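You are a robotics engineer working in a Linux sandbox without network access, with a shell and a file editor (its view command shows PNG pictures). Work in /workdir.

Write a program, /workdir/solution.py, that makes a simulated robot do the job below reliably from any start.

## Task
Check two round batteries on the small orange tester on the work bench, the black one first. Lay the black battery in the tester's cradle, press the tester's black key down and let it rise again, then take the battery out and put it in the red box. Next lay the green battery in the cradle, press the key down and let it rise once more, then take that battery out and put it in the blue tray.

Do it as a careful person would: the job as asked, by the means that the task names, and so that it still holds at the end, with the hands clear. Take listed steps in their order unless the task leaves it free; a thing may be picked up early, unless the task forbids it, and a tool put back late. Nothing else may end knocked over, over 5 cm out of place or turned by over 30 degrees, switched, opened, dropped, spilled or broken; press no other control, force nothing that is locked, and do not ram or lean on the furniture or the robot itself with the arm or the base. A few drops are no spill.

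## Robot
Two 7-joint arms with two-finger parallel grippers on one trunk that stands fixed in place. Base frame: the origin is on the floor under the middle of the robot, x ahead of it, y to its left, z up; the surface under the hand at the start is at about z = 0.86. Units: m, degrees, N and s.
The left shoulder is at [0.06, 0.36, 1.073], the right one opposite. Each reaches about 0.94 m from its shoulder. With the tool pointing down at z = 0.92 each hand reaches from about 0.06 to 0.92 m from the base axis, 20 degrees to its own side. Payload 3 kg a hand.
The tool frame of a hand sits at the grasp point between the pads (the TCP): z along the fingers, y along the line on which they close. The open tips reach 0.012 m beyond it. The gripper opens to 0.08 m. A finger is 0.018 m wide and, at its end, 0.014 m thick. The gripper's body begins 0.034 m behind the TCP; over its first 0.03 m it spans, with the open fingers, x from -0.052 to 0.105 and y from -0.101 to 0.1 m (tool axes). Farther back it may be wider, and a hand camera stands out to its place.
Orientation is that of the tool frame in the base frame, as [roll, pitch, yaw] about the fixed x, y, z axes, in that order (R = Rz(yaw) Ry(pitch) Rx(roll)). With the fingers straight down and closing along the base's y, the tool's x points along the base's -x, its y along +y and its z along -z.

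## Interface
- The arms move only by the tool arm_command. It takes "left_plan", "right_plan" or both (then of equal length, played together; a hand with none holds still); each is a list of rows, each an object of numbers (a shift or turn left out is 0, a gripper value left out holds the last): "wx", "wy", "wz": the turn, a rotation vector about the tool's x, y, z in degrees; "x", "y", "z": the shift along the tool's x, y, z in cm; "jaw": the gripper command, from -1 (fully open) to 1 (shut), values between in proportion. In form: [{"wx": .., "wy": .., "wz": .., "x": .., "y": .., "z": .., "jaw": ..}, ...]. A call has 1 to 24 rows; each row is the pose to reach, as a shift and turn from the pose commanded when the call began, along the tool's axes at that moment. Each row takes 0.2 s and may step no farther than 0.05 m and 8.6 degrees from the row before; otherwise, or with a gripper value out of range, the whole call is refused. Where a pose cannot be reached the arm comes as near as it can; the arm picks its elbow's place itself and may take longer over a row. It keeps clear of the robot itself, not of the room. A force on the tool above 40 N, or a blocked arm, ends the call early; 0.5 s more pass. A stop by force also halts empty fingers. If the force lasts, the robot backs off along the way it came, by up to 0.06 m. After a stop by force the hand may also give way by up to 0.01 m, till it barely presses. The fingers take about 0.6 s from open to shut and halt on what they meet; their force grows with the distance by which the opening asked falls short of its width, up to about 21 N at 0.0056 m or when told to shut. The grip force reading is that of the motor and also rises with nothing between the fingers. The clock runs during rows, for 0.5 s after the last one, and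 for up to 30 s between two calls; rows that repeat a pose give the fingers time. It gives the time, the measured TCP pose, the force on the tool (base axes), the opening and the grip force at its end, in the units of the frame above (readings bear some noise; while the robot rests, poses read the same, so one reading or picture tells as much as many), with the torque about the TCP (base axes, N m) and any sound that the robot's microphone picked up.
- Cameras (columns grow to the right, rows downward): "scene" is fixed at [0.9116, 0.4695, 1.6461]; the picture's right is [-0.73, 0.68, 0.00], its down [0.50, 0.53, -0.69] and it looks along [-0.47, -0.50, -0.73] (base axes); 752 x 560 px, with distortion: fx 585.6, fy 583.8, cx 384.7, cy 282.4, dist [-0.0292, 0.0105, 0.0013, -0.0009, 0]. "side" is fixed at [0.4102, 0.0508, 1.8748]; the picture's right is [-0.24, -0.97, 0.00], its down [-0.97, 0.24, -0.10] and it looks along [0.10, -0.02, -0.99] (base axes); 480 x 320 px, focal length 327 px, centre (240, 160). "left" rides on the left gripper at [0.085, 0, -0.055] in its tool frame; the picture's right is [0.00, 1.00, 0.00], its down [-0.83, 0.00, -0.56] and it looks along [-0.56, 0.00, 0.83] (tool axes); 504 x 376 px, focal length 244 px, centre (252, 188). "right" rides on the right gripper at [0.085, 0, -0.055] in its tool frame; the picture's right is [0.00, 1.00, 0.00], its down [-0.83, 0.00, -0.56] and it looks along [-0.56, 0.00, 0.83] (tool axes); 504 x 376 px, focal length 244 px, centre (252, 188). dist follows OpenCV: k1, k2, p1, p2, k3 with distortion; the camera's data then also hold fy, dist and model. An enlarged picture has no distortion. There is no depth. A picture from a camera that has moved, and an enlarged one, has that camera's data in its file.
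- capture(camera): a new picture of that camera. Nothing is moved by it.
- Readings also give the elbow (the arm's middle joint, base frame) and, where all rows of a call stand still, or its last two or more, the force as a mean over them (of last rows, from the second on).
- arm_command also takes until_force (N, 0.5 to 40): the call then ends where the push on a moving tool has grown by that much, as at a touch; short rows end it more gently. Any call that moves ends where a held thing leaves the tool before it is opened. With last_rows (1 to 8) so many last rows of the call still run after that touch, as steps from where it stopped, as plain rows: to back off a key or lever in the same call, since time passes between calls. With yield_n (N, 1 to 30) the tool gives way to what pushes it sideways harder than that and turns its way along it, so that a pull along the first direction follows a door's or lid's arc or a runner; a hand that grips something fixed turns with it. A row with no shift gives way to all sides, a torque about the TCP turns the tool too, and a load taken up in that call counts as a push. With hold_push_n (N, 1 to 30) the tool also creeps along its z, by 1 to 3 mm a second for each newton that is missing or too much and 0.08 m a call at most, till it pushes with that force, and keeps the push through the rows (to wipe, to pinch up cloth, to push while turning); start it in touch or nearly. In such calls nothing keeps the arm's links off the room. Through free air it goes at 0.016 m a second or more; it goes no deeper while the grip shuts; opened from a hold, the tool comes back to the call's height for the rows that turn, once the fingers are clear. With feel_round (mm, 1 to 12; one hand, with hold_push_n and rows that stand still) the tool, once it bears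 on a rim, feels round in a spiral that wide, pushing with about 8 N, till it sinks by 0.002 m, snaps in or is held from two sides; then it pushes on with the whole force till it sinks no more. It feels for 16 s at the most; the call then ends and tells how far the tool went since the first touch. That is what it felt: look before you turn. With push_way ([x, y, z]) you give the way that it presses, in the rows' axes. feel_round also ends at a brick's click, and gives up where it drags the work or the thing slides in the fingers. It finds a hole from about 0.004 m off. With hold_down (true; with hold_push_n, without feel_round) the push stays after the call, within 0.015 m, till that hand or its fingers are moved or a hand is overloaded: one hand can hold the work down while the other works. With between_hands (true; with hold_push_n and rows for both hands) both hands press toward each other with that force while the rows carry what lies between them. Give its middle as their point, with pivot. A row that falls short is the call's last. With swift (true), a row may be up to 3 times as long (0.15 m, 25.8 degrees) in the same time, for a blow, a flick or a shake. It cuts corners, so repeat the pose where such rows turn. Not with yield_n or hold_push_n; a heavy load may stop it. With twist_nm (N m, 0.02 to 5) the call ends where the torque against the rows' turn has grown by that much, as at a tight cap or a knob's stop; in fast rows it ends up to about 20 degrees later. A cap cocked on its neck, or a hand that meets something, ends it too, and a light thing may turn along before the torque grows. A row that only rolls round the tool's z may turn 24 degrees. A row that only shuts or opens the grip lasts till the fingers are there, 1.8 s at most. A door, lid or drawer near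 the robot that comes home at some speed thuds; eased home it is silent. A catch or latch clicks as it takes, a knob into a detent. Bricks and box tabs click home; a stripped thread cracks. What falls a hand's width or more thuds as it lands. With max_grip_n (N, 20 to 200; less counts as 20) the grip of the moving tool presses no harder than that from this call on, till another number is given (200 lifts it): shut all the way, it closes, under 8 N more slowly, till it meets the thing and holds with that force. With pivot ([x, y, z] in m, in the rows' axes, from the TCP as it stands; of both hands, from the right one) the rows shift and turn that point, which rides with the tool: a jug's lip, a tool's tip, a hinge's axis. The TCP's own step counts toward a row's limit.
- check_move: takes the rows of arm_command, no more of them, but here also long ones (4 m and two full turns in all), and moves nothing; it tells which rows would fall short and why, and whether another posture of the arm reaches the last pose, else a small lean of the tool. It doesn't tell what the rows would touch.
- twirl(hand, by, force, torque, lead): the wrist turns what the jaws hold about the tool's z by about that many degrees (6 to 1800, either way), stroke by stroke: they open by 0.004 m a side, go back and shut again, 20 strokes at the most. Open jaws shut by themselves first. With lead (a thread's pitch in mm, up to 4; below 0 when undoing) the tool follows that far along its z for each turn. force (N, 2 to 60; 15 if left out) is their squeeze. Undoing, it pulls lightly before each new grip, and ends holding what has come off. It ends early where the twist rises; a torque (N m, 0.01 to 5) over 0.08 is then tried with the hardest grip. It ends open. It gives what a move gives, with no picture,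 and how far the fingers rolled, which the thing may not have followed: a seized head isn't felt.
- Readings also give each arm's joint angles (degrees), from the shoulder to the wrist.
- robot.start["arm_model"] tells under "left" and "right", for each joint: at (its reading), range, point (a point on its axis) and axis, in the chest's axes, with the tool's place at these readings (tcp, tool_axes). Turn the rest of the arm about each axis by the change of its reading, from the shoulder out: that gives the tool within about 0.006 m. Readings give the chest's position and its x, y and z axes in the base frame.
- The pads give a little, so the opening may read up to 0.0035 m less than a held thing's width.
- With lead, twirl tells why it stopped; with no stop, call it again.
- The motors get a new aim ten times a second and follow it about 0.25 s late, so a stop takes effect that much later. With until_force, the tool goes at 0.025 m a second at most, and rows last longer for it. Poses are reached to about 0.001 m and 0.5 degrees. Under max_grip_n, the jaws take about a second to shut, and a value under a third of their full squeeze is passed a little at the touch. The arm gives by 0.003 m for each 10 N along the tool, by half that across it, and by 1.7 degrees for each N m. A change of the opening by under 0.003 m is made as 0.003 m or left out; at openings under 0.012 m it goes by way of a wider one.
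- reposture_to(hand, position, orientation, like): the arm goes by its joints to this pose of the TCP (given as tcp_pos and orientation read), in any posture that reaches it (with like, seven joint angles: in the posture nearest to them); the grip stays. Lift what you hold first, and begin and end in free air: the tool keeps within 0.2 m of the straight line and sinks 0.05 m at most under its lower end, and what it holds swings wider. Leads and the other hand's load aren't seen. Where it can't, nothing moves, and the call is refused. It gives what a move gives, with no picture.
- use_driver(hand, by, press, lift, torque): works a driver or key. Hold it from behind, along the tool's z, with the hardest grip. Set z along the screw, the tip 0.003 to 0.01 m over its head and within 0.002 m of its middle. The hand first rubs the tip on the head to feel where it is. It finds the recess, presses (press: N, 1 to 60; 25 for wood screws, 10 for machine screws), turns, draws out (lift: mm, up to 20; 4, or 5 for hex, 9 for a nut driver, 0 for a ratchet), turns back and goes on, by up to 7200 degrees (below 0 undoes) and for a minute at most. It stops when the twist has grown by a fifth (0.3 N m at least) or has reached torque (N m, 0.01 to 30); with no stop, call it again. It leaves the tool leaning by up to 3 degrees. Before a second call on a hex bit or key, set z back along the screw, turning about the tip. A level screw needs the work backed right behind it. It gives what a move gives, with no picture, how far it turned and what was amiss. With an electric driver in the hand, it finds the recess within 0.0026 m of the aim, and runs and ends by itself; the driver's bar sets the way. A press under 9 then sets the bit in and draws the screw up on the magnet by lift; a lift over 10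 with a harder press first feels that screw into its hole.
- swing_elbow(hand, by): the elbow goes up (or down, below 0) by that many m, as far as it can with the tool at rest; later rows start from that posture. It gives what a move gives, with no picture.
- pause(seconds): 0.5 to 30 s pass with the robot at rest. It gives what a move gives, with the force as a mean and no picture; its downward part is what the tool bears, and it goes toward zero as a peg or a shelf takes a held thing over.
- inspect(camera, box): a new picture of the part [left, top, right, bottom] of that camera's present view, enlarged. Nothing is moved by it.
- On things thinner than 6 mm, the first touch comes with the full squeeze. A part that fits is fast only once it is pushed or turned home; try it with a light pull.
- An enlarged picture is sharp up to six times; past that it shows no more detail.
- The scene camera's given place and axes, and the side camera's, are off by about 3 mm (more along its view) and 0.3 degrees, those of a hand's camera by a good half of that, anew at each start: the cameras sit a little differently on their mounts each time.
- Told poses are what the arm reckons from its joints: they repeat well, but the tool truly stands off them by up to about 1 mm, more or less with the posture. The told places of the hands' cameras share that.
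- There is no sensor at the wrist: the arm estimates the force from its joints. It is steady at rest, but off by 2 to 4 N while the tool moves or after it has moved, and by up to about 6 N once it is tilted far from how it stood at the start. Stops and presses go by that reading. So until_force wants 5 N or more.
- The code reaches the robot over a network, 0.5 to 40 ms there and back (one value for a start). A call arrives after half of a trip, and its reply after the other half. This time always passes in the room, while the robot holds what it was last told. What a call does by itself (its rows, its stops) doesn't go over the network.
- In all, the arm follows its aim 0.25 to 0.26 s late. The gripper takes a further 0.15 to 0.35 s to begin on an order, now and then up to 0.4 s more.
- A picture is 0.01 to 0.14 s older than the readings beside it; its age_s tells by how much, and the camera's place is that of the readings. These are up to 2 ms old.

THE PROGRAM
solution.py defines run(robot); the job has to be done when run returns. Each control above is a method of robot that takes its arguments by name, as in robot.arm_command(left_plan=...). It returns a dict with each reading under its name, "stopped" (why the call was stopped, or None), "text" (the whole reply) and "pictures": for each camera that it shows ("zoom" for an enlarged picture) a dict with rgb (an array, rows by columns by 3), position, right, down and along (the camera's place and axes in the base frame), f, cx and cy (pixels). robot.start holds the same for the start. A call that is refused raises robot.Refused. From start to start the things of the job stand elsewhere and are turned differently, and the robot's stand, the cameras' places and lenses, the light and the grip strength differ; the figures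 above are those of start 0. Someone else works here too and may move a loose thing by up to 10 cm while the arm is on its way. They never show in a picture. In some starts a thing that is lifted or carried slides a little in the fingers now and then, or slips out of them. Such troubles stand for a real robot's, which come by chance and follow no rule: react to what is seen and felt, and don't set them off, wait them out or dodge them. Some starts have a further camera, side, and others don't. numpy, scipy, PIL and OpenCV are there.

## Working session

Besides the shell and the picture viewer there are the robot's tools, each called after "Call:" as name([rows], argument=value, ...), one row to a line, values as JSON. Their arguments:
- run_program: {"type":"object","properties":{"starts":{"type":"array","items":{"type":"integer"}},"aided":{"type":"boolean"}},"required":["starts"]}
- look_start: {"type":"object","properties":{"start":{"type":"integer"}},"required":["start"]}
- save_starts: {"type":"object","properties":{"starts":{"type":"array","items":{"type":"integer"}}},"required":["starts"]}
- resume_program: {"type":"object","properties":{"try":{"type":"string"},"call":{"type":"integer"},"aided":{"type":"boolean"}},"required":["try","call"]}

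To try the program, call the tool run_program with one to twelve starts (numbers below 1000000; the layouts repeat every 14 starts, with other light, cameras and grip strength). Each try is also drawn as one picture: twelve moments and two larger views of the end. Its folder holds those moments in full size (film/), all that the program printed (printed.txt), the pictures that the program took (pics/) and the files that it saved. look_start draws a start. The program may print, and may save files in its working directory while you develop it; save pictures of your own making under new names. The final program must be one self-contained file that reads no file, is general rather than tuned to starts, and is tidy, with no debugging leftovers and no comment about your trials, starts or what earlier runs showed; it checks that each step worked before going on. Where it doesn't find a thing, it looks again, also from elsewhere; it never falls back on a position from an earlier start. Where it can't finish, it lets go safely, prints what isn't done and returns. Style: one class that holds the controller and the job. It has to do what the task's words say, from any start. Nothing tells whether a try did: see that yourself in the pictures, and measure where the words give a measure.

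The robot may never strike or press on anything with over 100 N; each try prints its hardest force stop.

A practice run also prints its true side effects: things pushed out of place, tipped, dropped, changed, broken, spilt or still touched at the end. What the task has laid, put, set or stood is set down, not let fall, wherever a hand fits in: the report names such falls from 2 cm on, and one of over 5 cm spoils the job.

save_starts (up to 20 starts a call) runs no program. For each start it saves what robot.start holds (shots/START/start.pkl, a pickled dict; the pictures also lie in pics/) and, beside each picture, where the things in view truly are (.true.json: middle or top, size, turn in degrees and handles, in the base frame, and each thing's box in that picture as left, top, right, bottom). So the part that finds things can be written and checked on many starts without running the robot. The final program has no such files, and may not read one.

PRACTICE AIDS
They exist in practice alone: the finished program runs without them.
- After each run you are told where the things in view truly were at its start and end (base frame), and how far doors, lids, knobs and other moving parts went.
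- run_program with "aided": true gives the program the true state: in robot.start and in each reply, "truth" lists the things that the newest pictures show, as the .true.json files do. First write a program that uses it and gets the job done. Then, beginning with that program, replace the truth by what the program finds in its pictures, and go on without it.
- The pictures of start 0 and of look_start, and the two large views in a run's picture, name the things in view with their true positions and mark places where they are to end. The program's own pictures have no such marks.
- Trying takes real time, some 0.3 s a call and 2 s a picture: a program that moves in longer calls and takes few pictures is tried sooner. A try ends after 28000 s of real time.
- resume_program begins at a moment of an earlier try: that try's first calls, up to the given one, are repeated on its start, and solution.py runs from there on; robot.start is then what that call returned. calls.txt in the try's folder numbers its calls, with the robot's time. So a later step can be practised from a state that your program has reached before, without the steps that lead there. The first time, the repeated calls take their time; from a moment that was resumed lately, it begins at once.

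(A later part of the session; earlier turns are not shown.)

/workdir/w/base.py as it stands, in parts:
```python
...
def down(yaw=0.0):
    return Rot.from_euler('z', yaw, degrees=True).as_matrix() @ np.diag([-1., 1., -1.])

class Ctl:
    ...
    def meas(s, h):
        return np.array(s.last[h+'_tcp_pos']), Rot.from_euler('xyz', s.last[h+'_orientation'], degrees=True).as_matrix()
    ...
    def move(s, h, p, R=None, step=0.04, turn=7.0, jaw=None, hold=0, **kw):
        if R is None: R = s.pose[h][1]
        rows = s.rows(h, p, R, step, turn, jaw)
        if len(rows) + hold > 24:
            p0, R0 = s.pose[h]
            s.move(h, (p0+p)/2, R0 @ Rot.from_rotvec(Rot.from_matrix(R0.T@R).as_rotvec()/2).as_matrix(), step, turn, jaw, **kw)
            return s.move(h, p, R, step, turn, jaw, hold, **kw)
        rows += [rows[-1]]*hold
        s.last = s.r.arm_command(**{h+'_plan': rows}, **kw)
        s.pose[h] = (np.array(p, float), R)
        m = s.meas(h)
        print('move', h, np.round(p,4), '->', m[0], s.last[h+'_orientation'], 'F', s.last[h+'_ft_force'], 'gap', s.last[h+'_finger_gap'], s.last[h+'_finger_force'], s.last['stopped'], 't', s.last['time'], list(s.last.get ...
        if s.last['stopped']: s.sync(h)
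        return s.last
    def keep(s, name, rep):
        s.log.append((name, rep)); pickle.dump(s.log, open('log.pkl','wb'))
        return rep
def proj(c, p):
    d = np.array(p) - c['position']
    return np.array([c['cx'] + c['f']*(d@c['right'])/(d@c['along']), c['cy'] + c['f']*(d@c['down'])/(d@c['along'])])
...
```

```bash
cd /workdir; cat > w/mont.py <<'EOF'
import pickle,cv2,numpy as np,sys
def montage(ims, out, cols=3, size=(504,376), names=None):
    T=[]
    for i,im in enumerate(ims):
        im=cv2.resize(im,size,interpolation=cv2.INTER_AREA if im.shape[1]>size[0] else cv2.INTER_CUBIC)
        if im.ndim==2: im=cv2.cvtColor(im,cv2.COLOR_GRAY2BGR)
        if names: cv2.putText(im,str(names[i]),(5,18),0,0.6,(255,0,255),2)
        T.append(im)
    while len(T)%cols: T.append(np.zeros_like(T[0]))
    cv2.imwrite(out,np.vstack([np.hstack(T[i:i+cols]) for i in range(0,len(T),cols)]))
if __name__=='__main__':
    L=dict(pickle.load(open(sys.argv[1]+'/log.pkl','rb')))
    names=sys.argv[3:]
    montage([list(L[n]['pictures'].values())[0]['rgb'][:,:,::-1].copy() for n in names],sys.argv[2],names=names)
EOF
python3 w/mont.py runs/004_start0 w/a.png above above_z shut shut_z hover low low_z released up; python3 w/mont.py runs/004_start0 w/b.png laid pressed pressed_s risen risen_s p0_z p0_s p20_z p20_s; grep "force on the tool" runs/004_start0/printed.txt
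```

```text
move left [0.7619 0.0584 0.9009] -> [0.7617 0.058  0.9023] [180.0, 14.7, 172.2] F [-0.2, -1.0, 0.1] gap 0.0222 0.0 stopped in row 3 (left hand): the force on the tool passed its limit at 40 N (the readings are from after the stop); the commanded pose is now the measured one t 69.6 []
```

View /workdir/w/a.png

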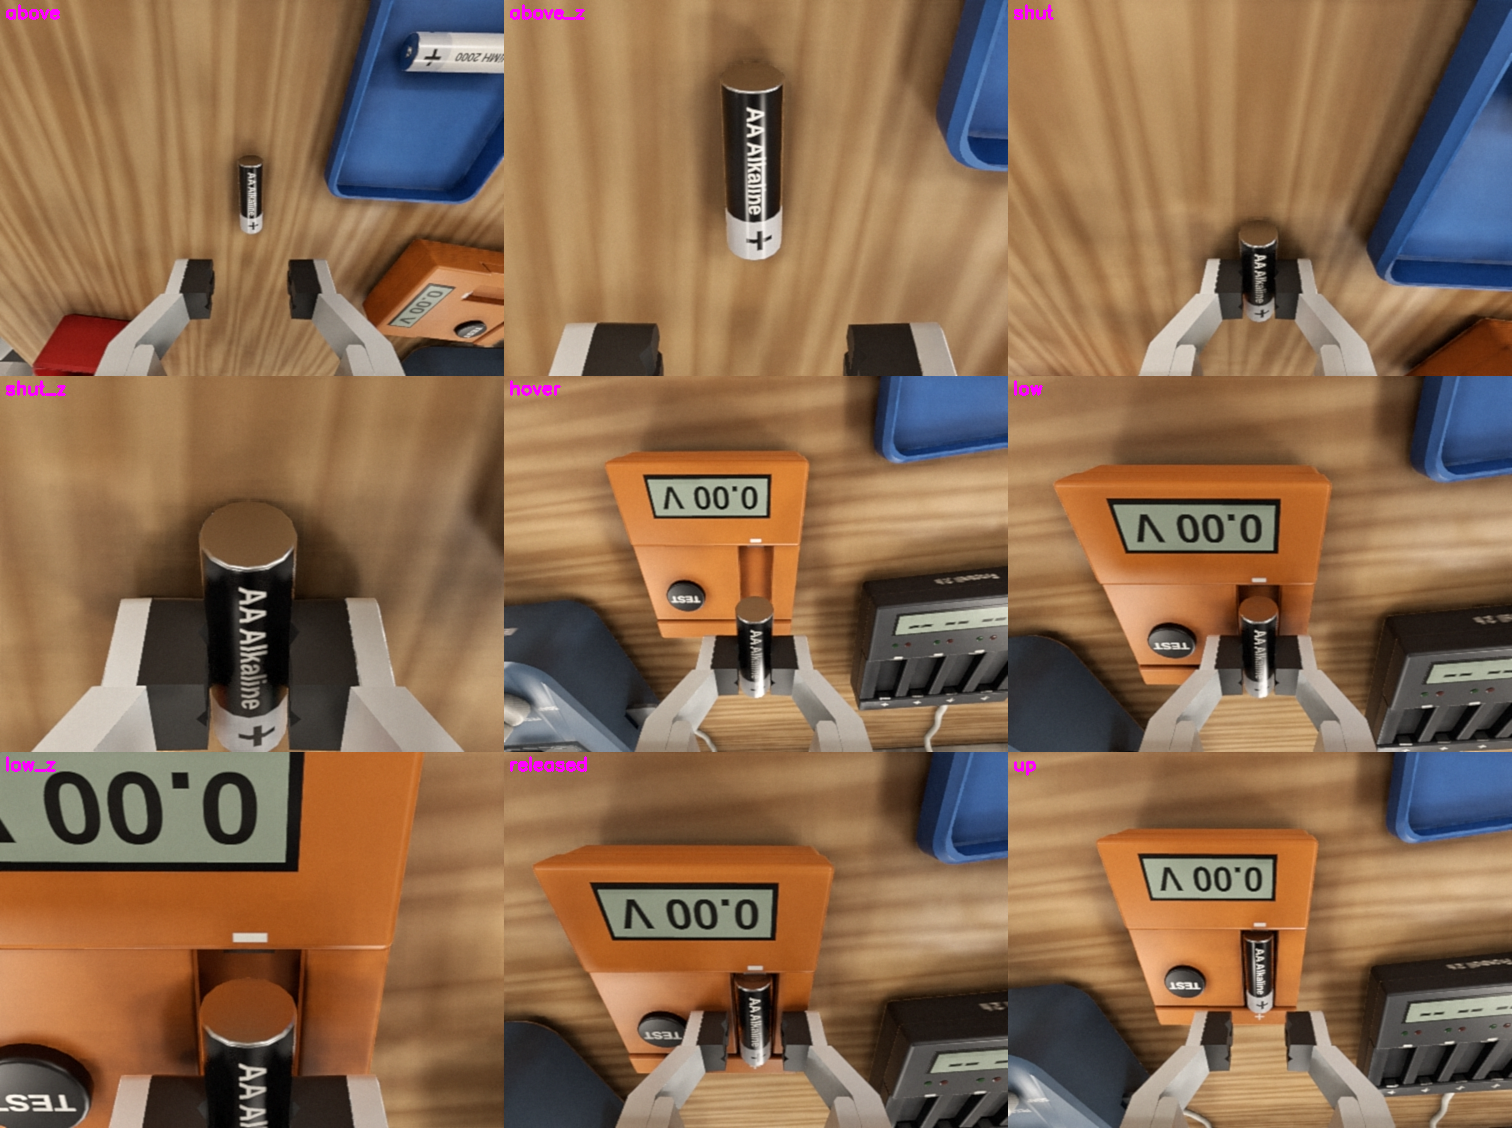

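View /workdir/w/b.png

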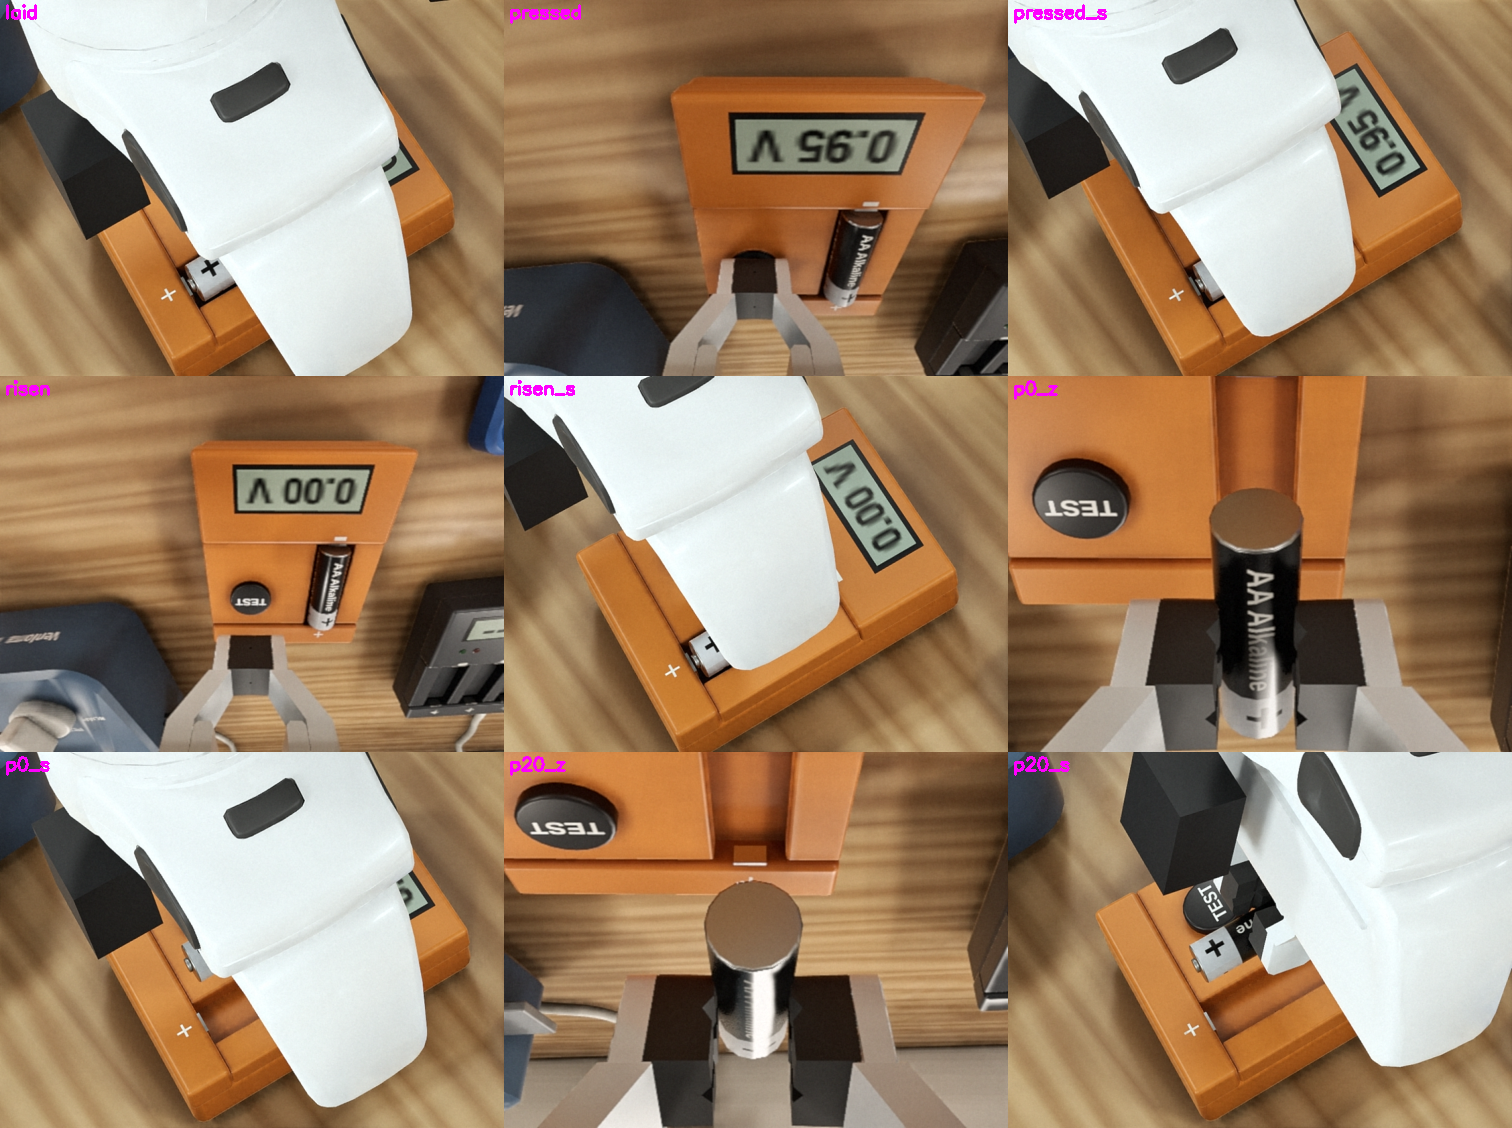

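```bash
cd /workdir; cat w/base.py > solution.py; cat >> solution.py <<'EOF'
def run(robot):
    s = Ctl(robot)
    h='left'
    s.keep('fL', robot.inspect(camera=h, box=[110,225,394,376]))
    s.keep('fL1', robot.inspect(camera=h, box=[100,240,190,330]))
    s.keep('fR1', robot.inspect(camera=h, box=[314,240,404,330]))
    r = robot.check_move(left_plan=[dict(x=-20,z=20), dict(x=-45,z=25)]); print({k:v for k,v in r.items() if k!='pictures'})
    r = robot.check_move(left_plan=[dict(x=-10,z=10), dict(x=-10,z=10,wz=90)]); print({k:v for k,v in r.items() if k!='pictures'})
    r = robot.check_move(left_plan=[dict(x=-10,z=10), dict(x=-10,z=10,wz=-90), dict(x=-10,z=10,wz=-170)]); print({k:v for k,v in r.items() if k!='pictures'})
    s.move('right', [0.4, -0.45, 1.15], down(0))
    C = robot.start['pictures']['scene']['position']
    P = np.array([0.6,0.15,1.12])
    d = (P+[0,0,0.04]-C); d/=np.linalg.norm(d)
    z = np.array([0,0,-1.]); z = z - d*(z@d); z/=np.linalg.norm(z)
    for name, R in (('alongx', np.c_[d, np.cross(z,d), z]), ('alongy', np.c_[np.cross(d,z), d, z]), ('alongx', np.c_[d, np.cross(z,d), z]), ('along-y', np.c_[np.cross(-d,z), -d, z])):
        s.move(h, P, R, hold=3)
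        c = robot.capture(camera='scene')['pictures']['scene']
        u = proj(c, P-R[:,2]*0.07)
        s.keep(name, dict(robot.inspect(camera='scene', box=[int(max(0,u[0]-150)),int(max(0,u[1]-112)),int(u[0]+150),int(u[1]+112)]), pose=s.meas(h)))
    z = -d; x = np.array([0,0,-1.]); x = x - z*(x@z); x/=np.linalg.norm(x)
    s.move(h, P, down(0))
    s.move(h, P+[0.1,0,0.05], np.c_[x, np.cross(z,x), z], hold=3)
    c = robot.capture(camera='scene')['pictures']['scene']
    u = proj(c, s.meas(h)[0]-z*0.04)
    s.keep('alongz', dict(robot.inspect(camera='scene', box=[int(max(0,u[0]-180)),int(max(0,u[1]-120)),int(u[0]+180),int(u[1]+150)]), pose=s.meas(h)))
    print(s.last.keys())
EOF
```

```text
(no output)
```

Call:
run_program(starts=[5], aided=true)

```text
start 5: the program ran to its end; ended at 25 s after 23 calls; force stops 0; side effects: none; picture: runs/005_start5/film.png
truly, at the start (base frame, m): battery middle [0.694, -0.133, 0.867], turned -179.0 degrees; battery tester cradle top [0.765, 0.008, 0.882], turned -98.0 degrees; battery test button middle [0.765, -0.032, 0.888], slid to -0.0 (shut 0.0, open 0.003); spent battery box middle [0.48, -0.072, 0.882], turned 165.0 degrees; rechargeable battery middle [0.445, 0.123, 0.867], turned 55.0 degrees; battery tray top [0.67, 0.15, 0.863], turned -90.0 degrees; rechargeable battery middle [0.67, 0.195, 0.87], turned -174.0 degrees; rechargeable battery middle [0.67, 0.15, 0.87], turned -177.0 degrees; battery tray middle [0.67, 0.15, 0.868], turned -90.0 degrees; toothbrush middle [0.63, 0.352, 0.867], turned 94.0 degrees; baby soother middle [0.71, 0.285, 0.878], turned 110.0 degrees; soap scrap middle [0.66, -0.34, 0.868], turned 98.0 degrees; uv steriliser start button middle [0.797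, 0.275, 0.934], slid to -0.0 (shut 0.0, open 0.003); soap scrap middle [0.66, -0.39, 0.868], turned 90.0 degrees; soap scrap dish middle [0.66, -0.39, 0.867], turned -87.0 degrees; print button middle [0.8, -0.218, 0.919], slid to -0.0 (shut 0.0, open 0.003)
truly, at the end (base frame, m): battery middle [0.694, -0.133, 0.867], turned -179.0 degrees; battery tester cradle top [0.765, 0.008, 0.882], turned -98.0 degrees; battery test button middle [0.765, -0.032, 0.888], slid to -0.0 (shut 0.0, open 0.003); spent battery box middle [0.48, -0.072, 0.882], turned 165.0 degrees; rechargeable battery middle [0.445, 0.123, 0.867], turned 55.0 degrees; battery tray top [0.67, 0.15, 0.863], turned -90.0 degrees; uv steriliser start button middle [0.797, 0.275, 0.934], slid to -0.0 (shut 0.0, open 0.003); rechargeable battery middle [0.67, 0.15, 0.87], turned -177.0 degrees; rechargeable battery middle [0.67, 0.195, 0.87], turned -174.0 degrees; battery tray middle [0.67, 0.15, 0.868], turned -90.0 degrees; baby soother middle [0.71, 0.285, 0.878], turned 110.0 degrees; battery charger middle [0.85, 0.135, 0.876], turned -90.0 degrees; battery tester middle [0.75, -0.01, 0.875], turned -98.0 degrees; uv steriliser lid middle [0.869, 0.35, 0.939], turned to -0.0 degrees (shut 0.0, open 105.0); toothbrush middle [0.63, 0.352, 0.867], turned 94.0 degrees; uv steriliser box middle [0.856, 0.35, 0.897], turned -90.0 degrees
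truly, parts that move: battery test button slides from 0 (shut) to 3 (open) mm: -0 at the start, -0 to -0 on the way, -0 at the end; uv steriliser start button slides from 0 (shut) to 3 (open) mm: -0 at the start, -0 to -0 on the way, -0 at the end; print button slides from 0 (shut) to 3 (open) mm: -0 at the start, -0 to -0 on the way, -0 at the end; uv steriliser lid turns from 0 (shut) to 105 (open) degrees: -0 at the start, -0 to -0 on the way, -0 at the end
'yaw': -90.0, 'tilt': 0, 'foot_top_z': [0.86, 0.876]}, {'name': 'toothbrush', 'centre': [0.63, 0.352, 0.867], 'size': [0.184, 0.012, 0.015], 'yaw': 94.0, 'tilt': 0, 'foot_top_z': [0.86, 0.875]}, {'name': 'baby soother', 'centre': [0.71, 0.285, 0.878], 'size': [0.044, 0.032, 0.036], 'yaw': 110.0, 'tilt': 0, 'foot_top_z': [0.86, 0.896]}, {'name': 'soap scrap', 'centre': [0.66, -0.34, 0.868], 'size': [0.03, 0.048, 0.011], 'yaw': 98.0, 'tilt': 0, 'foot_top_z': [0.863, 0.874]}, {'name': 'uv steriliser start button', 'centre': [0.797, 0.275, 0.934], 'handles': [[0.797, 0.275, 0.938]], 'moves': 'slides', 'axis': [0.0, 0.0, -1.0], 'now': -0.0, 'shut_open': [0.0, 0.003]}, {'name': 'soap scrap', 'centre': [0.66, -0.39, 0.868], 'size': [0.03, 0.048, 0.011], 'yaw': 90.0, 'tilt': 0, 'foot_top_z': [0.863, 0.874]}, {'name': 'soap scrap dish', 'centre': [0.66, -0.39, 0.867], 'size': [0.17, 0.08, 0.014], 'yaw': -87.0, 'tilt': 0, 'foot_top_z': [0.86, 0.874]}, {'name': 'print button', 'centre': [0.8, -0.218, 0.919], 'handles': [[0.8, -0.218, 0.923]], 'moves': 'slides', 'axis': [0.0, 0.0, -1.0], 'now': -0.0, 'shut_open': [0.0, 0.003]}]}
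move right [ 0.4  -0.45  1.15] -> [ 0.3994 -0.4503  1.1496] [179.9, 0.1, -179.9] F [2.0, 0.1, 0.5] gap 0.0801 0.1 None t 1.8 []
move left [0.6  0.15 1.12] -> [0.6002 0.1498 1.12  ] [-179.9, 25.7, 170.9] F [-0.3, -0.2, -3.3] gap 0.0801 0.0 None t 3.7 []
move left [0.6  0.15 1.12] -> [0.6    0.1497 1.12  ] [-154.5, 0.0, -99.2] F [0.0, 0.7, -2.0] gap 0.0801 0.1 None t 7.5 []
move left [0.6  0.15 1.12] -> [0.6001 0.15   1.1205] [179.8, 25.6, 171.0] F [-0.1, 0.3, -1.4] gap 0.0801 0.1 None t 11.2 []
move left [0.6  0.15 1.12] -> [0.6    0.1495 1.12  ] [154.5, -0.1, 80.8] F [0.3, 0.2, -1.1] gap 0.0801 0.0 None t 15.0 []
move left [0.6  0.15 1.12] -> [0.6    0.1494 1.1202] [179.9, -0.2, -179.7] F [0.4, -1.0, -0.8] gap 0.0801 0.2 None t 18.6 []
move left [0.7  0.15 1.17] -> [0.6799 0.1493 1.161 ] [-39.6, 87.5, -47.2] F [0.0, 0.5, -3.2] gap 0.0801 0.0 None t 24.7 []
dict_keys(['stopped', 'text', 'time', 'left_tcp_pos', 'left_orientation', 'left_ft_force', 'left_torque', 'left_finger_gap', 'left_finger_force', 'left_joint angles', 'left_elbow', 'left hand out of reach, approached as far as the arm can', 'right_tcp_pos', 'right_orientation', 'right_ft_force', 'right_torque', 'right_finger_gap', 'right_finger_force', 'right_joint angles', 'right_elbow', "left joints allow a turn about the tool's z of", 'chest position', 'chest axes', 'truth', 'pictures'])
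```

```bash
cd /workdir; d=$(ls -d runs/* | tail -1); echo $d; cut -c1-900 $d/printed.txt | head -50
```

```text
runs/005_start5
{'stopped': None, 'text': 'left hand would fall short: row 2 (row 2: the arm is stretched; short by 0.116 m and 0.0 degrees; no clear posture reaches the last pose from here)', 'left hand would fall short': 'row 2 (row 2: the arm is stretched; short by 0.116 m and 0.0 degrees; no clear posture reaches the last pose from here)', 'truth': [{'name': 'battery', 'centre': [0.694, -0.133, 0.867], 'size': [0.05, 0.013, 0.013], 'yaw': -179.0, 'tilt': 0, 'foot_top_z': [0.86, 0.873]}, {'name': 'battery tester cradle', 'top': [0.765, 0.008, 0.882], 'size': [0.018, 0.054], 'yaw': -98.0}, {'name': 'battery test button', 'centre': [0.765, -0.032, 0.888], 'handles': [[0.765, -0.032, 0.892]], 'moves': 'slides', 'axis': [0.0, 0.0, -1.0], 'now': -0.0, 'shut_open': [0.0, 0.003]}, {'name': 'spent battery box', 'centre': [0.48, -0.072, 0.882], 'size': [0.1, 0.08, 0.045], 'yaw': 165.0, 'tilt': 0, 'foot_top_z'
{'stopped': None, 'text': 'every row is in reach', 'every row is in reach': '', 'truth': [{'name': 'battery', 'centre': [0.694, -0.133, 0.867], 'size': [0.05, 0.013, 0.013], 'yaw': -179.0, 'tilt': 0, 'foot_top_z': [0.86, 0.873]}, {'name': 'battery tester cradle', 'top': [0.765, 0.008, 0.882], 'size': [0.018, 0.054], 'yaw': -98.0}, {'name': 'battery test button', 'centre': [0.765, -0.032, 0.888], 'handles': [[0.765, -0.032, 0.892]], 'moves': 'slides', 'axis': [0.0, 0.0, -1.0], 'now': -0.0, 'shut_open': [0.0, 0.003]}, {'name': 'spent battery box', 'centre': [0.48, -0.072, 0.882], 'size': [0.1, 0.08, 0.045], 'yaw': 165.0, 'tilt': 0, 'foot_top_z': [0.86, 0.905]}, {'name': 'rechargeable battery', 'centre': [0.445, 0.123, 0.867], 'size': [0.05, 0.013, 0.013], 'yaw':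 55.0, 'tilt': 0, 'foot_top_z': [0.86, 0.873]}, {'name': 'battery tray', 'top': [0.67, 0.15, 0.863], 'size': [0.138, 0.073], 'yaw'
{'stopped': None, 'text': 'left hand would fall short: row 3 (row 3: joint 7 at its end (1 is at the shoulder); short by 0.0 m and 22.0 degrees; another posture of the arm reaches the last pose)', 'left hand would fall short': 'row 3 (row 3: joint 7 at its end (1 is at the shoulder); short by 0.0 m and 22.0 degrees; another posture of the arm reaches the last pose)', 'truth': [{'name': 'battery', 'centre': [0.694, -0.133, 0.867], 'size': [0.05, 0.013, 0.013], 'yaw': -179.0, 'tilt': 0, 'foot_top_z': [0.86, 0.873]}, {'name': 'battery tester cradle', 'top': [0.765, 0.008, 0.882], 'size': [0.018, 0.054], 'yaw': -98.0}, {'name': 'battery test button', 'centre': [0.765, -0.032, 0.888], 'handles': [[0.765, -0.032, 0.892]], 'moves': 'slides', 'axis': [0.0, 0.0, -1.0], 'now': -0.0, 'shut_open': [0.0, 0.003]}, {'name': 'spent battery box', 'centre': [0.48, -0.072, 0.882], 'size': [0.1, 0.08, 0.045
move right [ 0.4  -0.45  1.15] -> [ 0.3994 -0.4503  1.1496] [179.9, 0.1, -179.9] F [2.0, 0.1, 0.5] gap 0.0801 0.1 None t 1.8 []
move left [0.6  0.15 1.12] -> [0.6002 0.1498 1.12  ] [-179.9, 25.7, 170.9] F [-0.3, -0.2, -3.3] gap 0.0801 0.0 None t 3.7 []
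move left [0.6  0.15 1.12] -> [0.6    0.1497 1.12  ] [-154.5, 0.0, -99.2] F [0.0, 0.7, -2.0] gap 0.0801 0.1 None t 7.5 []
move left [0.6  0.15 1.12] -> [0.6001 0.15   1.1205] [179.8, 25.6, 171.0] F [-0.1, 0.3, -1.4] gap 0.0801 0.1 None t 11.2 []
move left [0.6  0.15 1.12] -> [0.6    0.1495 1.12  ] [154.5, -0.1, 80.8] F [0.3, 0.2, -1.1] gap 0.0801 0.0 None t 15.0 []
move left [0.6  0.15 1.12] -> [0.6    0.1494 1.1202] [179.9, -0.2, -179.7] F [0.4, -1.0, -0.8] gap 0.0801 0.2 None t 18.6 []
move left [0.7  0.15 1.17] -> [0.6799 0.1493 1.161 ] [-39.6, 87.5, -47.2] F [0.0, 0.5, -3.2] gap 0.0801 0.0 None t 24.7 []
dict_keys(['stopped', 'text', 'time', 'left_tcp_pos', 'left_orientation', 'left_ft_force', 'left_torque', 'left_finger_gap', 'left_finger_force', 'left_joint angles', 'left_elbow', 'left hand out of reach, approached as far as the arm can', 'right_tcp_pos', 'right_orientation', 'right_ft_force', 'right_torque', 'right_finger_gap', 'right_finger_force', 'right_joint angles', 'right_elbow', "left joints allow a turn about the tool's z of", 'chest position', 'chest axes', 'truth', 'pictures'])
```

```bash
cd /workdir; cat > w/handpic.py <<'EOF'
import pickle,cv2,numpy as np,sys
sys.path.insert(0,'w')
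from base import proj
from mont import montage
L=dict(pickle.load(open('runs/005_start5/log.pkl','rb')))
ims=[]
for n in ('alongx','alongy','along-y','alongz'):
    c=L[n]['pictures']['zoom']; p,R=L[n]['pose']; im=c['rgb'][:,:,::-1].copy()
    def P(v): return tuple(np.round(proj(c,p+R@np.array(v))).astype(int))
    for a in np.arange(-0.12,0.121,0.02):
        for b in np.arange(-0.16,0.021,0.02) if n!='alongz' else np.arange(-0.12,0.121,0.02):
            v={'alongx':[0,a,b],'alongy':[a,0,b],'along-y':[a,0,b],'alongz':[a,b,-0.04]}[n]
            cv2.circle(im,P(v),3 if abs(a)<1e-6 or abs(b)<1e-6 else 2,(0,0,255) if abs(a)<1e-6 or abs(b)<1e-6 else (255,0,0),-1)
    ims.append(im)
montage(ims,'w/a.png',2,(752,560))
montage([L[n]['pictures']['zoom']['rgb'][:,:,::-1].copy() for n in ('fL','fL1','fR1')],'w/b.png',3,(504,400))
for n in ('fL','fL1'): print(L[n]['pictures']['zoom']['rgb'].shape,{k:v for k,v in L[n]['pictures']['zoom'].items() if k!='rgb'})
EOF
python3 w/handpic.py
```

```text
(376, 504, 3) {'position': array([0.432 , 0.2092, 1.1848]), 'right': array([-5.e-04,  1.e+00,  9.e-04]), 'down': array([ 8.270e-01, -1.000e-04,  5.621e-01]), 'along': array([ 0.5621,  0.0009, -0.827 ]), 'f': 433.8, 'cx': 252.0, 'cy': 42.4, 'age_s': 0.036}
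(376, 504, 3) {'position': array([0.432 , 0.2092, 1.1848]), 'right': array([-4.e-04,  1.e+00,  9.e-04]), 'down': array([ 8.270e-01, -1.000e-04,  5.621e-01]), 'along': array([ 0.5621,  0.0009, -0.827 ]), 'f': 1021.2, 'cx': 699.0, 'cy': -217.2, 'age_s': 0.046}
```

View /workdir/w/a.png

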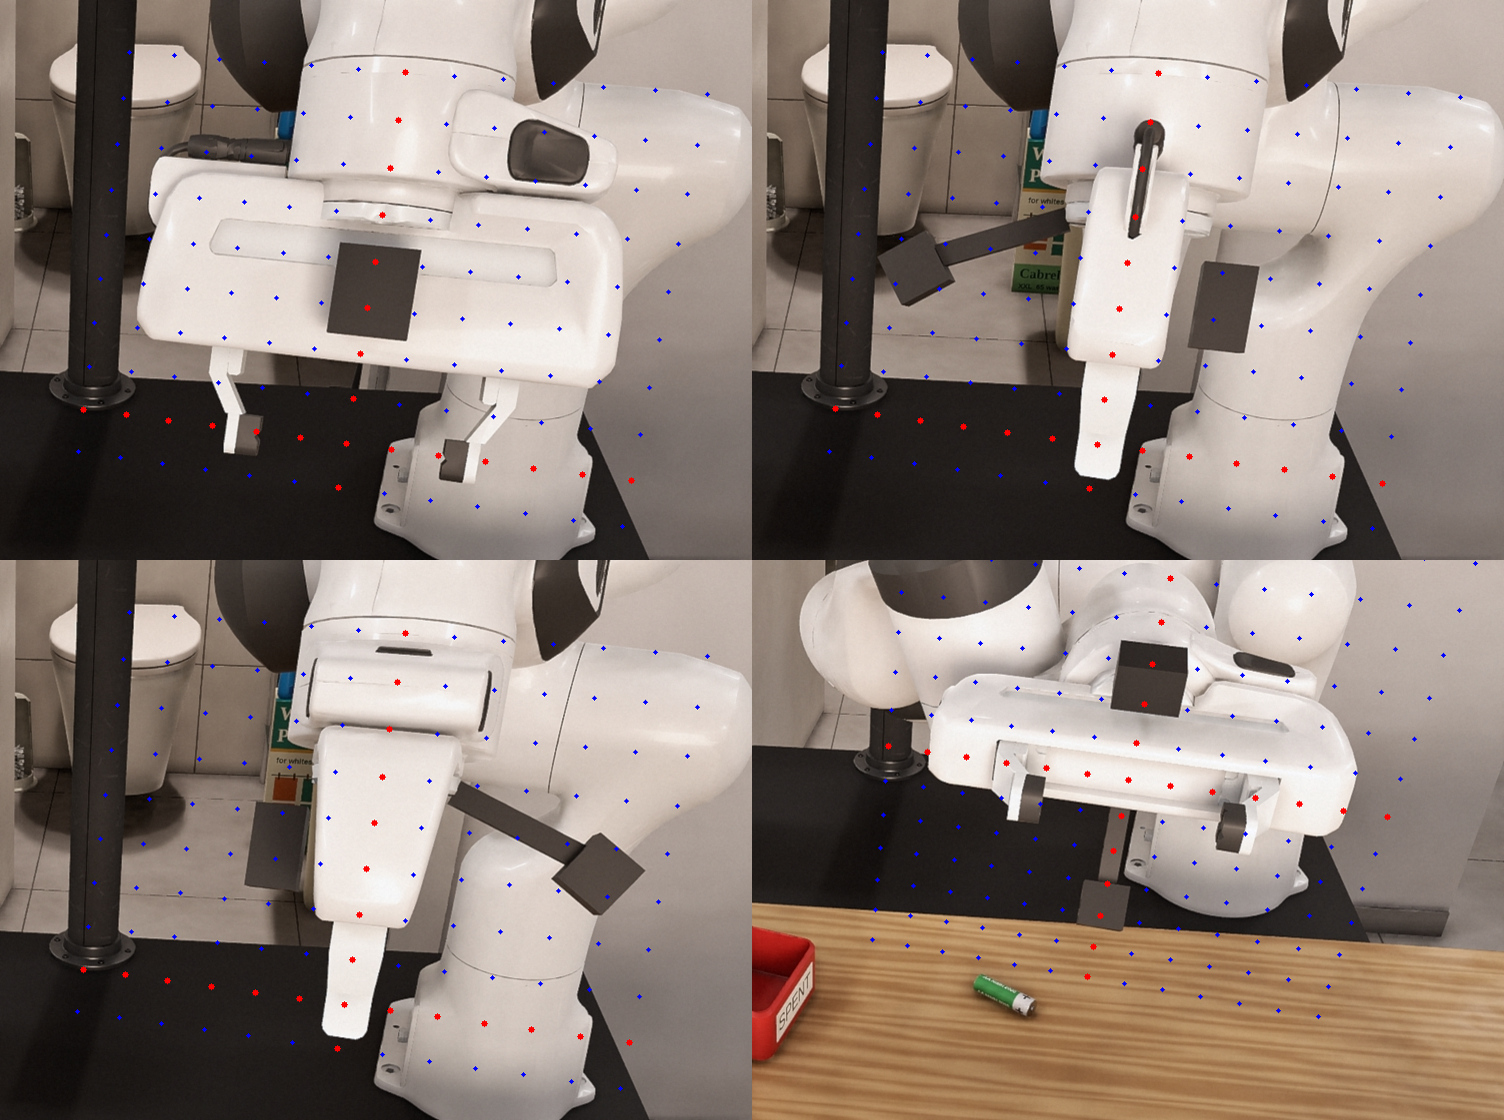

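View /workdir/w/b.png

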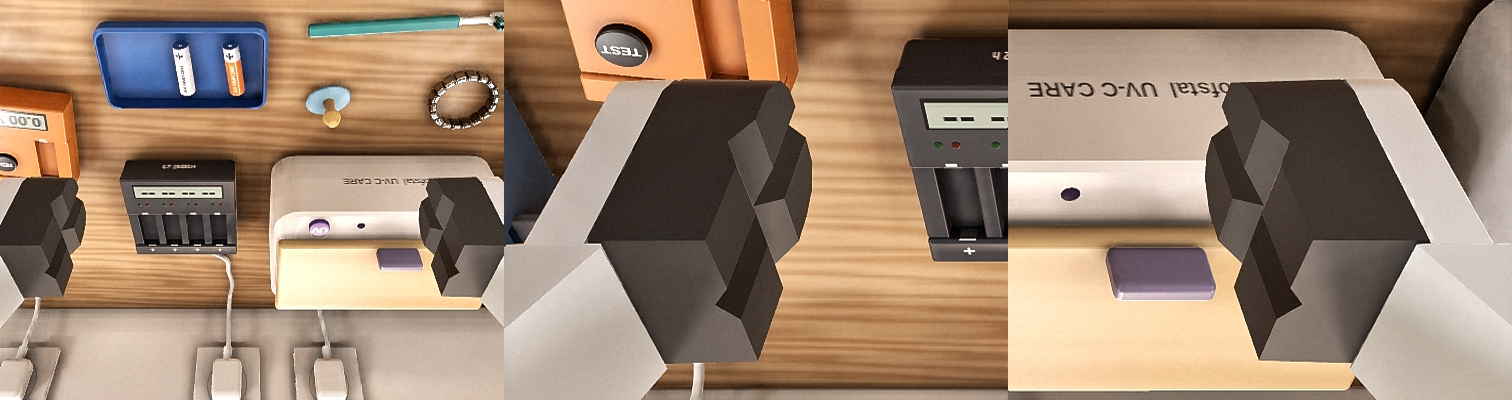

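Call:
save_starts(starts=[20,21,22,23,24,25,26,27,28,29,30,31,32,33,34,35,36,37,38,39])

```text
shots/20: start.pkl, pics/000_scene.true.json, pics/000_right.true.json, pics/000_left.true.json, pics/000_side.true.json
shots/21: start.pkl, pics/000_scene.true.json, pics/000_right.true.json, pics/000_left.true.json, pics/000_side.true.json
shots/22: start.pkl, pics/000_scene.true.json, pics/000_right.true.json, pics/000_left.true.json, pics/000_side.true.json
shots/23: start.pkl, pics/000_scene.true.json, pics/000_right.true.json, pics/000_left.true.json, pics/000_side.true.json
shots/24: start.pkl, pics/000_scene.true.json, pics/000_right.true.json, pics/000_left.true.json, pics/000_side.true.json
shots/25: start.pkl, pics/000_scene.true.json, pics/000_right.true.json, pics/000_left.true.json, pics/000_side.true.json
shots/26: start.pkl, pics/000_scene.true.json, pics/000_right.true.json, pics/000_left.true.json, pics/000_side.true.json
shots/27: start.pkl, pics/000_scene.true.json, pics/000_right.true.json, pics/000_left.true.json, pics/000_side.true.json
shots/28: start.pkl, pics/000_scene.true.json, pics/000_right.true.json, pics/000_left.true.json, pics/000_side.true.json
shots/29: start.pkl, pics/000_scene.true.json, pics/000_right.true.json, pics/000_left.true.json, pics/000_side.true.json
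shots/30: start.pkl, pics/000_scene.true.json, pics/000_right.true.json, pics/000_left.true.json, pics/000_side.true.json
shots/31: start.pkl, pics/000_scene.true.json, pics/000_right.true.json, pics/000_left.true.json, pics/000_side.true.json
shots/32: start.pkl, pics/000_scene.true.json, pics/000_right.true.json, pics/000_left.true.json, pics/000_side.true.json
shots/33: start.pkl, pics/000_scene.true.json, pics/000_right.true.json, pics/000_left.true.json, pics/000_side.true.json
shots/34: start.pkl, pics/000_scene.true.json, pics/000_right.true.json, pics/000_left.true.json, pics/000_side.true.json
shots/35: start.pkl, pics/000_scene.true.json, pics/000_right.true.json, pics/000_left.true.json, pics/000_side.true.json
shots/36: start.pkl, pics/000_scene.true.json, pics/000_right.true.json, pics/000_left.true.json, pics/000_side.true.json
shots/37: start.pkl, pics/000_scene.true.json, pics/000_right.true.json, pics/000_left.true.json, pics/000_side.true.json
shots/38: start.pkl, pics/000_scene.true.json, pics/000_right.true.json, pics/000_left.true.json, pics/000_side.true.json
shots/39: start.pkl, pics/000_scene.true.json, pics/000_right.true.json, pics/000_left.true.json, pics/000_side.true.json
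```

Call:
save_starts(starts=[40,41,42,43,44,45,46,47,48,49,50,51,52,53,54,55,56,57,58,59])

```text
shots/40: start.pkl, pics/000_scene.true.json, pics/000_right.true.json, pics/000_left.true.json, pics/000_side.true.json
shots/41: start.pkl, pics/000_scene.true.json, pics/000_right.true.json, pics/000_left.true.json, pics/000_side.true.json
shots/42: start.pkl, pics/000_scene.true.json, pics/000_right.true.json, pics/000_left.true.json, pics/000_side.true.json
shots/43: start.pkl, pics/000_scene.true.json, pics/000_right.true.json, pics/000_left.true.json, pics/000_side.true.json
shots/44: start.pkl, pics/000_scene.true.json, pics/000_right.true.json, pics/000_left.true.json, pics/000_side.true.json
shots/45: start.pkl, pics/000_scene.true.json, pics/000_right.true.json, pics/000_left.true.json, pics/000_side.true.json
shots/46: start.pkl, pics/000_scene.true.json, pics/000_right.true.json, pics/000_left.true.json, pics/000_side.true.json
shots/47: start.pkl, pics/000_scene.true.json, pics/000_right.true.json, pics/000_left.true.json, pics/000_side.true.json
shots/48: start.pkl, pics/000_scene.true.json, pics/000_right.true.json, pics/000_left.true.json, pics/000_side.true.json
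shots/49: start.pkl, pics/000_scene.true.json, pics/000_right.true.json, pics/000_left.true.json, pics/000_side.true.json
shots/50: start.pkl, pics/000_scene.true.json, pics/000_right.true.json, pics/000_left.true.json, pics/000_side.true.json
shots/51: start.pkl, pics/000_scene.true.json, pics/000_right.true.json, pics/000_left.true.json, pics/000_side.true.json
shots/52: start.pkl, pics/000_scene.true.json, pics/000_right.true.json, pics/000_left.true.json, pics/000_side.true.json
shots/53: start.pkl, pics/000_scene.true.json, pics/000_right.true.json, pics/000_left.true.json, pics/000_side.true.json
shots/54: start.pkl, pics/000_scene.true.json, pics/000_right.true.json, pics/000_left.true.json, pics/000_side.true.json
shots/55: start.pkl, pics/000_scene.true.json, pics/000_right.true.json, pics/000_left.true.json, pics/000_side.true.json
shots/56: start.pkl, pics/000_scene.true.json, pics/000_right.true.json, pics/000_left.true.json, pics/000_side.true.json
shots/57: start.pkl, pics/000_scene.true.json, pics/000_right.true.json, pics/000_left.true.json, pics/000_side.true.json
shots/58: start.pkl, pics/000_scene.true.json, pics/000_right.true.json, pics/000_left.true.json, pics/000_side.true.json
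shots/59: start.pkl, pics/000_scene.true.json, pics/000_right.true.json, pics/000_left.true.json, pics/000_side.true.json
```

Call:
save_starts(starts=[60,61,62,63,64,65,66,67,68,69,70,71,72,73,74,75,76,77,78,79])

```text
shots/60: start.pkl, pics/000_scene.true.json, pics/000_right.true.json, pics/000_left.true.json, pics/000_side.true.json
shots/61: start.pkl, pics/000_scene.true.json, pics/000_right.true.json, pics/000_left.true.json, pics/000_side.true.json
shots/62: start.pkl, pics/000_scene.true.json, pics/000_right.true.json, pics/000_left.true.json, pics/000_side.true.json
shots/63: start.pkl, pics/000_scene.true.json, pics/000_right.true.json, pics/000_left.true.json, pics/000_side.true.json
shots/64: start.pkl, pics/000_scene.true.json, pics/000_right.true.json, pics/000_left.true.json, pics/000_side.true.json
shots/65: start.pkl, pics/000_scene.true.json, pics/000_right.true.json, pics/000_left.true.json, pics/000_side.true.json
shots/66: start.pkl, pics/000_scene.true.json, pics/000_right.true.json, pics/000_left.true.json, pics/000_side.true.json
shots/67: start.pkl, pics/000_scene.true.json, pics/000_right.true.json, pics/000_left.true.json, pics/000_side.true.json
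shots/68: start.pkl, pics/000_scene.true.json, pics/000_right.true.json, pics/000_left.true.json, pics/000_side.true.json
shots/69: start.pkl, pics/000_scene.true.json, pics/000_right.true.json, pics/000_left.true.json, pics/000_side.true.json
shots/70: start.pkl, pics/000_scene.true.json, pics/000_right.true.json, pics/000_left.true.json, pics/000_side.true.json
shots/71: start.pkl, pics/000_scene.true.json, pics/000_right.true.json, pics/000_left.true.json, pics/000_side.true.json
shots/72: start.pkl, pics/000_scene.true.json, pics/000_right.true.json, pics/000_left.true.json, pics/000_side.true.json
shots/73: start.pkl, pics/000_scene.true.json, pics/000_right.true.json, pics/000_left.true.json, pics/000_side.true.json
shots/74: start.pkl, pics/000_scene.true.json, pics/000_right.true.json, pics/000_left.true.json, pics/000_side.true.json
shots/75: start.pkl, pics/000_scene.true.json, pics/000_right.true.json, pics/000_left.true.json, pics/000_side.true.json
shots/76: start.pkl, pics/000_scene.true.json, pics/000_right.true.json, pics/000_left.true.json, pics/000_side.true.json
shots/77: start.pkl, pics/000_scene.true.json, pics/000_right.true.json, pics/000_left.true.json, pics/000_side.true.json
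shots/78: start.pkl, pics/000_scene.true.json, pics/000_right.true.json, pics/000_left.true.json, pics/000_side.true.json
shots/79: start.pkl, pics/000_scene.true.json, pics/000_right.true.json, pics/000_left.true.json, pics/000_side.true.json
```

```bash
cd /workdir; df -h . | tail -1; python3 -c "
import pickle,cv2,numpy as np,sys
sys.path.insert(0,'w')
from mont import montage
ims=[];names=[]
for i in range(80):
    s=pickle.load(open(f'shots/{i}/start.pkl','rb'))
    P=s['pictures']
    if i%4==0 or 'side' not in P: print(i,list(P),P['left']['f'],P['right']['f'],P['left']['rgb'].shape,'dist' in P['left'],P['scene']['f'],P['scene']['rgb'].shape,P['scene'].get('dist'),P['scene'].get('model'), P.get('side',{}).get('position'))
    ims.append(P['right' if i%2 else 'left']['rgb'][:,:,::-1].copy());names.append(i)
montage(ims[:42],'w/a.png',7,(252,188),names)
montage(ims[42:],'w/b.png',7,(252,188),names[42:])
"
```

```text
/dev/vda        252G  1.9G   80G   3% /
0 ['scene', 'right', 'left', 'side'] 244.4 244.4 (376, 504, 3) False 585.6 (560, 752, 3) [-0.0292  0.0105  0.0013 -0.0009  0.    ] radial [0.4102 0.0508 1.8748]
4 ['scene', 'right', 'left', 'side'] 244.4 244.4 (376, 504, 3) False 736.7 (560, 752, 3) [-0.0292  0.0105  0.0013 -0.0009  0.    ] radial [ 0.5847 -0.0367  1.8627]
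8 ['scene', 'right', 'left', 'side'] 244.4 244.4 (376, 504, 3) False 656.5 (560, 752, 3) [-0.0292  0.0105  0.0013 -0.0009  0.    ] radial [ 0.5614 -0.0503  1.8424]
12 ['scene', 'right', 'left', 'side'] 244.4 244.4 (376, 504, 3) False 635.9 (560, 752, 3) [-0.0292  0.0105  0.0013 -0.0009  0.    ] radial [ 0.4838 -0.2143  1.8277]
16 ['scene', 'right', 'left', 'side'] 244.4 244.4 (376, 504, 3) False 651.0 (560, 752, 3) [-0.0292  0.0105  0.0013 -0.0009  0.    ] radial [ 0.2498 -0.0246  1.7349]
20 ['scene', 'right', 'left', 'side'] 244.4 244.4 (376, 504, 3) False 736.7 (560, 752, 3) [-0.0292  0.0105  0.0013 -0.0009  0.    ] radial [ 0.7435 -0.104   1.8132]
24 ['scene', 'right', 'left', 'side'] 244.4 244.4 (376, 504, 3) False 639.4 (560, 752, 3) [-0.0292  0.0105  0.0013 -0.0009  0.    ] radial [ 0.7684 -0.1868  1.7876]
28 ['scene', 'right', 'left', 'side'] 244.4 244.4 (376, 504, 3) False 623.8 (560, 752, 3) [-0.0292  0.0105  0.0013 -0.0009  0.    ] radial [0.2523 0.0474 1.839 ]
32 ['scene', 'right', 'left', 'side'] 244.4 244.4 (376, 504, 3) False 676.2 (560, 752, 3) [-0.0292  0.0105  0.0013 -0.0009  0.    ] radial [ 7.7400e-01 -1.6000e-03  2.1853e+00]
36 ['scene', 'right', 'left', 'side'] 244.4 244.4 (376, 504, 3) False 661.4 (560, 752, 3) [-0.0292  0.0105  0.0013 -0.0009  0.    ] radial [ 0.3211 -0.1789  1.8329]
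40 ['scene', 'right', 'left', 'side'] 244.4 244.4 (376, 504, 3) False 633.5 (560, 752, 3) [-0.0292  0.0105  0.0013 -0.0009  0.    ] radial [0.5309 0.0144 1.8082]
44 ['scene', 'right', 'left', 'side'] 244.4 244.4 (376, 504, 3) False 657.7 (560, 752, 3) [-0.0292  0.0105  0.0013 -0.0009  0.    ] radial [0.3568 0.0305 1.7814]
48 ['scene', 'right', 'left', 'side'] 244.4 244.4 (376, 504, 3) False 657.5 (560, 752, 3) [-0.0292  0.0105  0.0013 -0.0009  0.    ] radial [0.504  0.1859 1.8338]
52 ['scene', 'right', 'left', 'side'] 244.4 244.4 (376, 504, 3) False 649.9 (560, 752, 3) [-0.0292  0.0105  0.0013 -0.0009  0.    ] radial [0.6259 0.1128 1.8282]
56 ['scene', 'right', 'left', 'side'] 244.4 244.4 (376, 504, 3) False 614.9 (560, 752, 3) [-0.0292  0.0105  0.0013 -0.0009  0.    ] radial [ 0.2477 -0.0215  1.8333]
60 ['scene', 'right', 'left', 'side'] 244.4 244.4 (376, 504, 3) False 553.1 (560, 752, 3) [-0.0292  0.0105  0.0013 -0.0009  0.    ] radial [ 0.834  -0.3223  2.1446]
64 ['scene', 'right', 'left', 'side'] 244.4 244.4 (376, 504, 3) False 652.4 (560, 752, 3) [-0.0292  0.0105  0.0013 -0.0009  0.    ] radial [ 0.6485 -0.0808  1.8188]
68 ['scene', 'right', 'left', 'side'] 244.4 244.4 (376, 504, 3) False 615.7 (560, 752, 3) [-0.0292  0.0105  0.0013 -0.0009  0.    ] radial [0.8078 0.1097 1.7627]
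72 ['scene', 'right', 'left', 'side'] 244.4 244.4 (376, 504, 3) False 615.5 (560, 752, 3) [-0.0292  0.0105  0.0013 -0.0009  0.    ] radial [0.1333 0.0743 2.0695]
76 ['scene', 'right', 'left', 'side'] 244.4 244.4 (376, 504, 3) False 736.7 (560, 752, 3) [-0.0292  0.0105  0.0013 -0.0009  0.    ] radial [ 0.815  -0.2044  2.1391]
```

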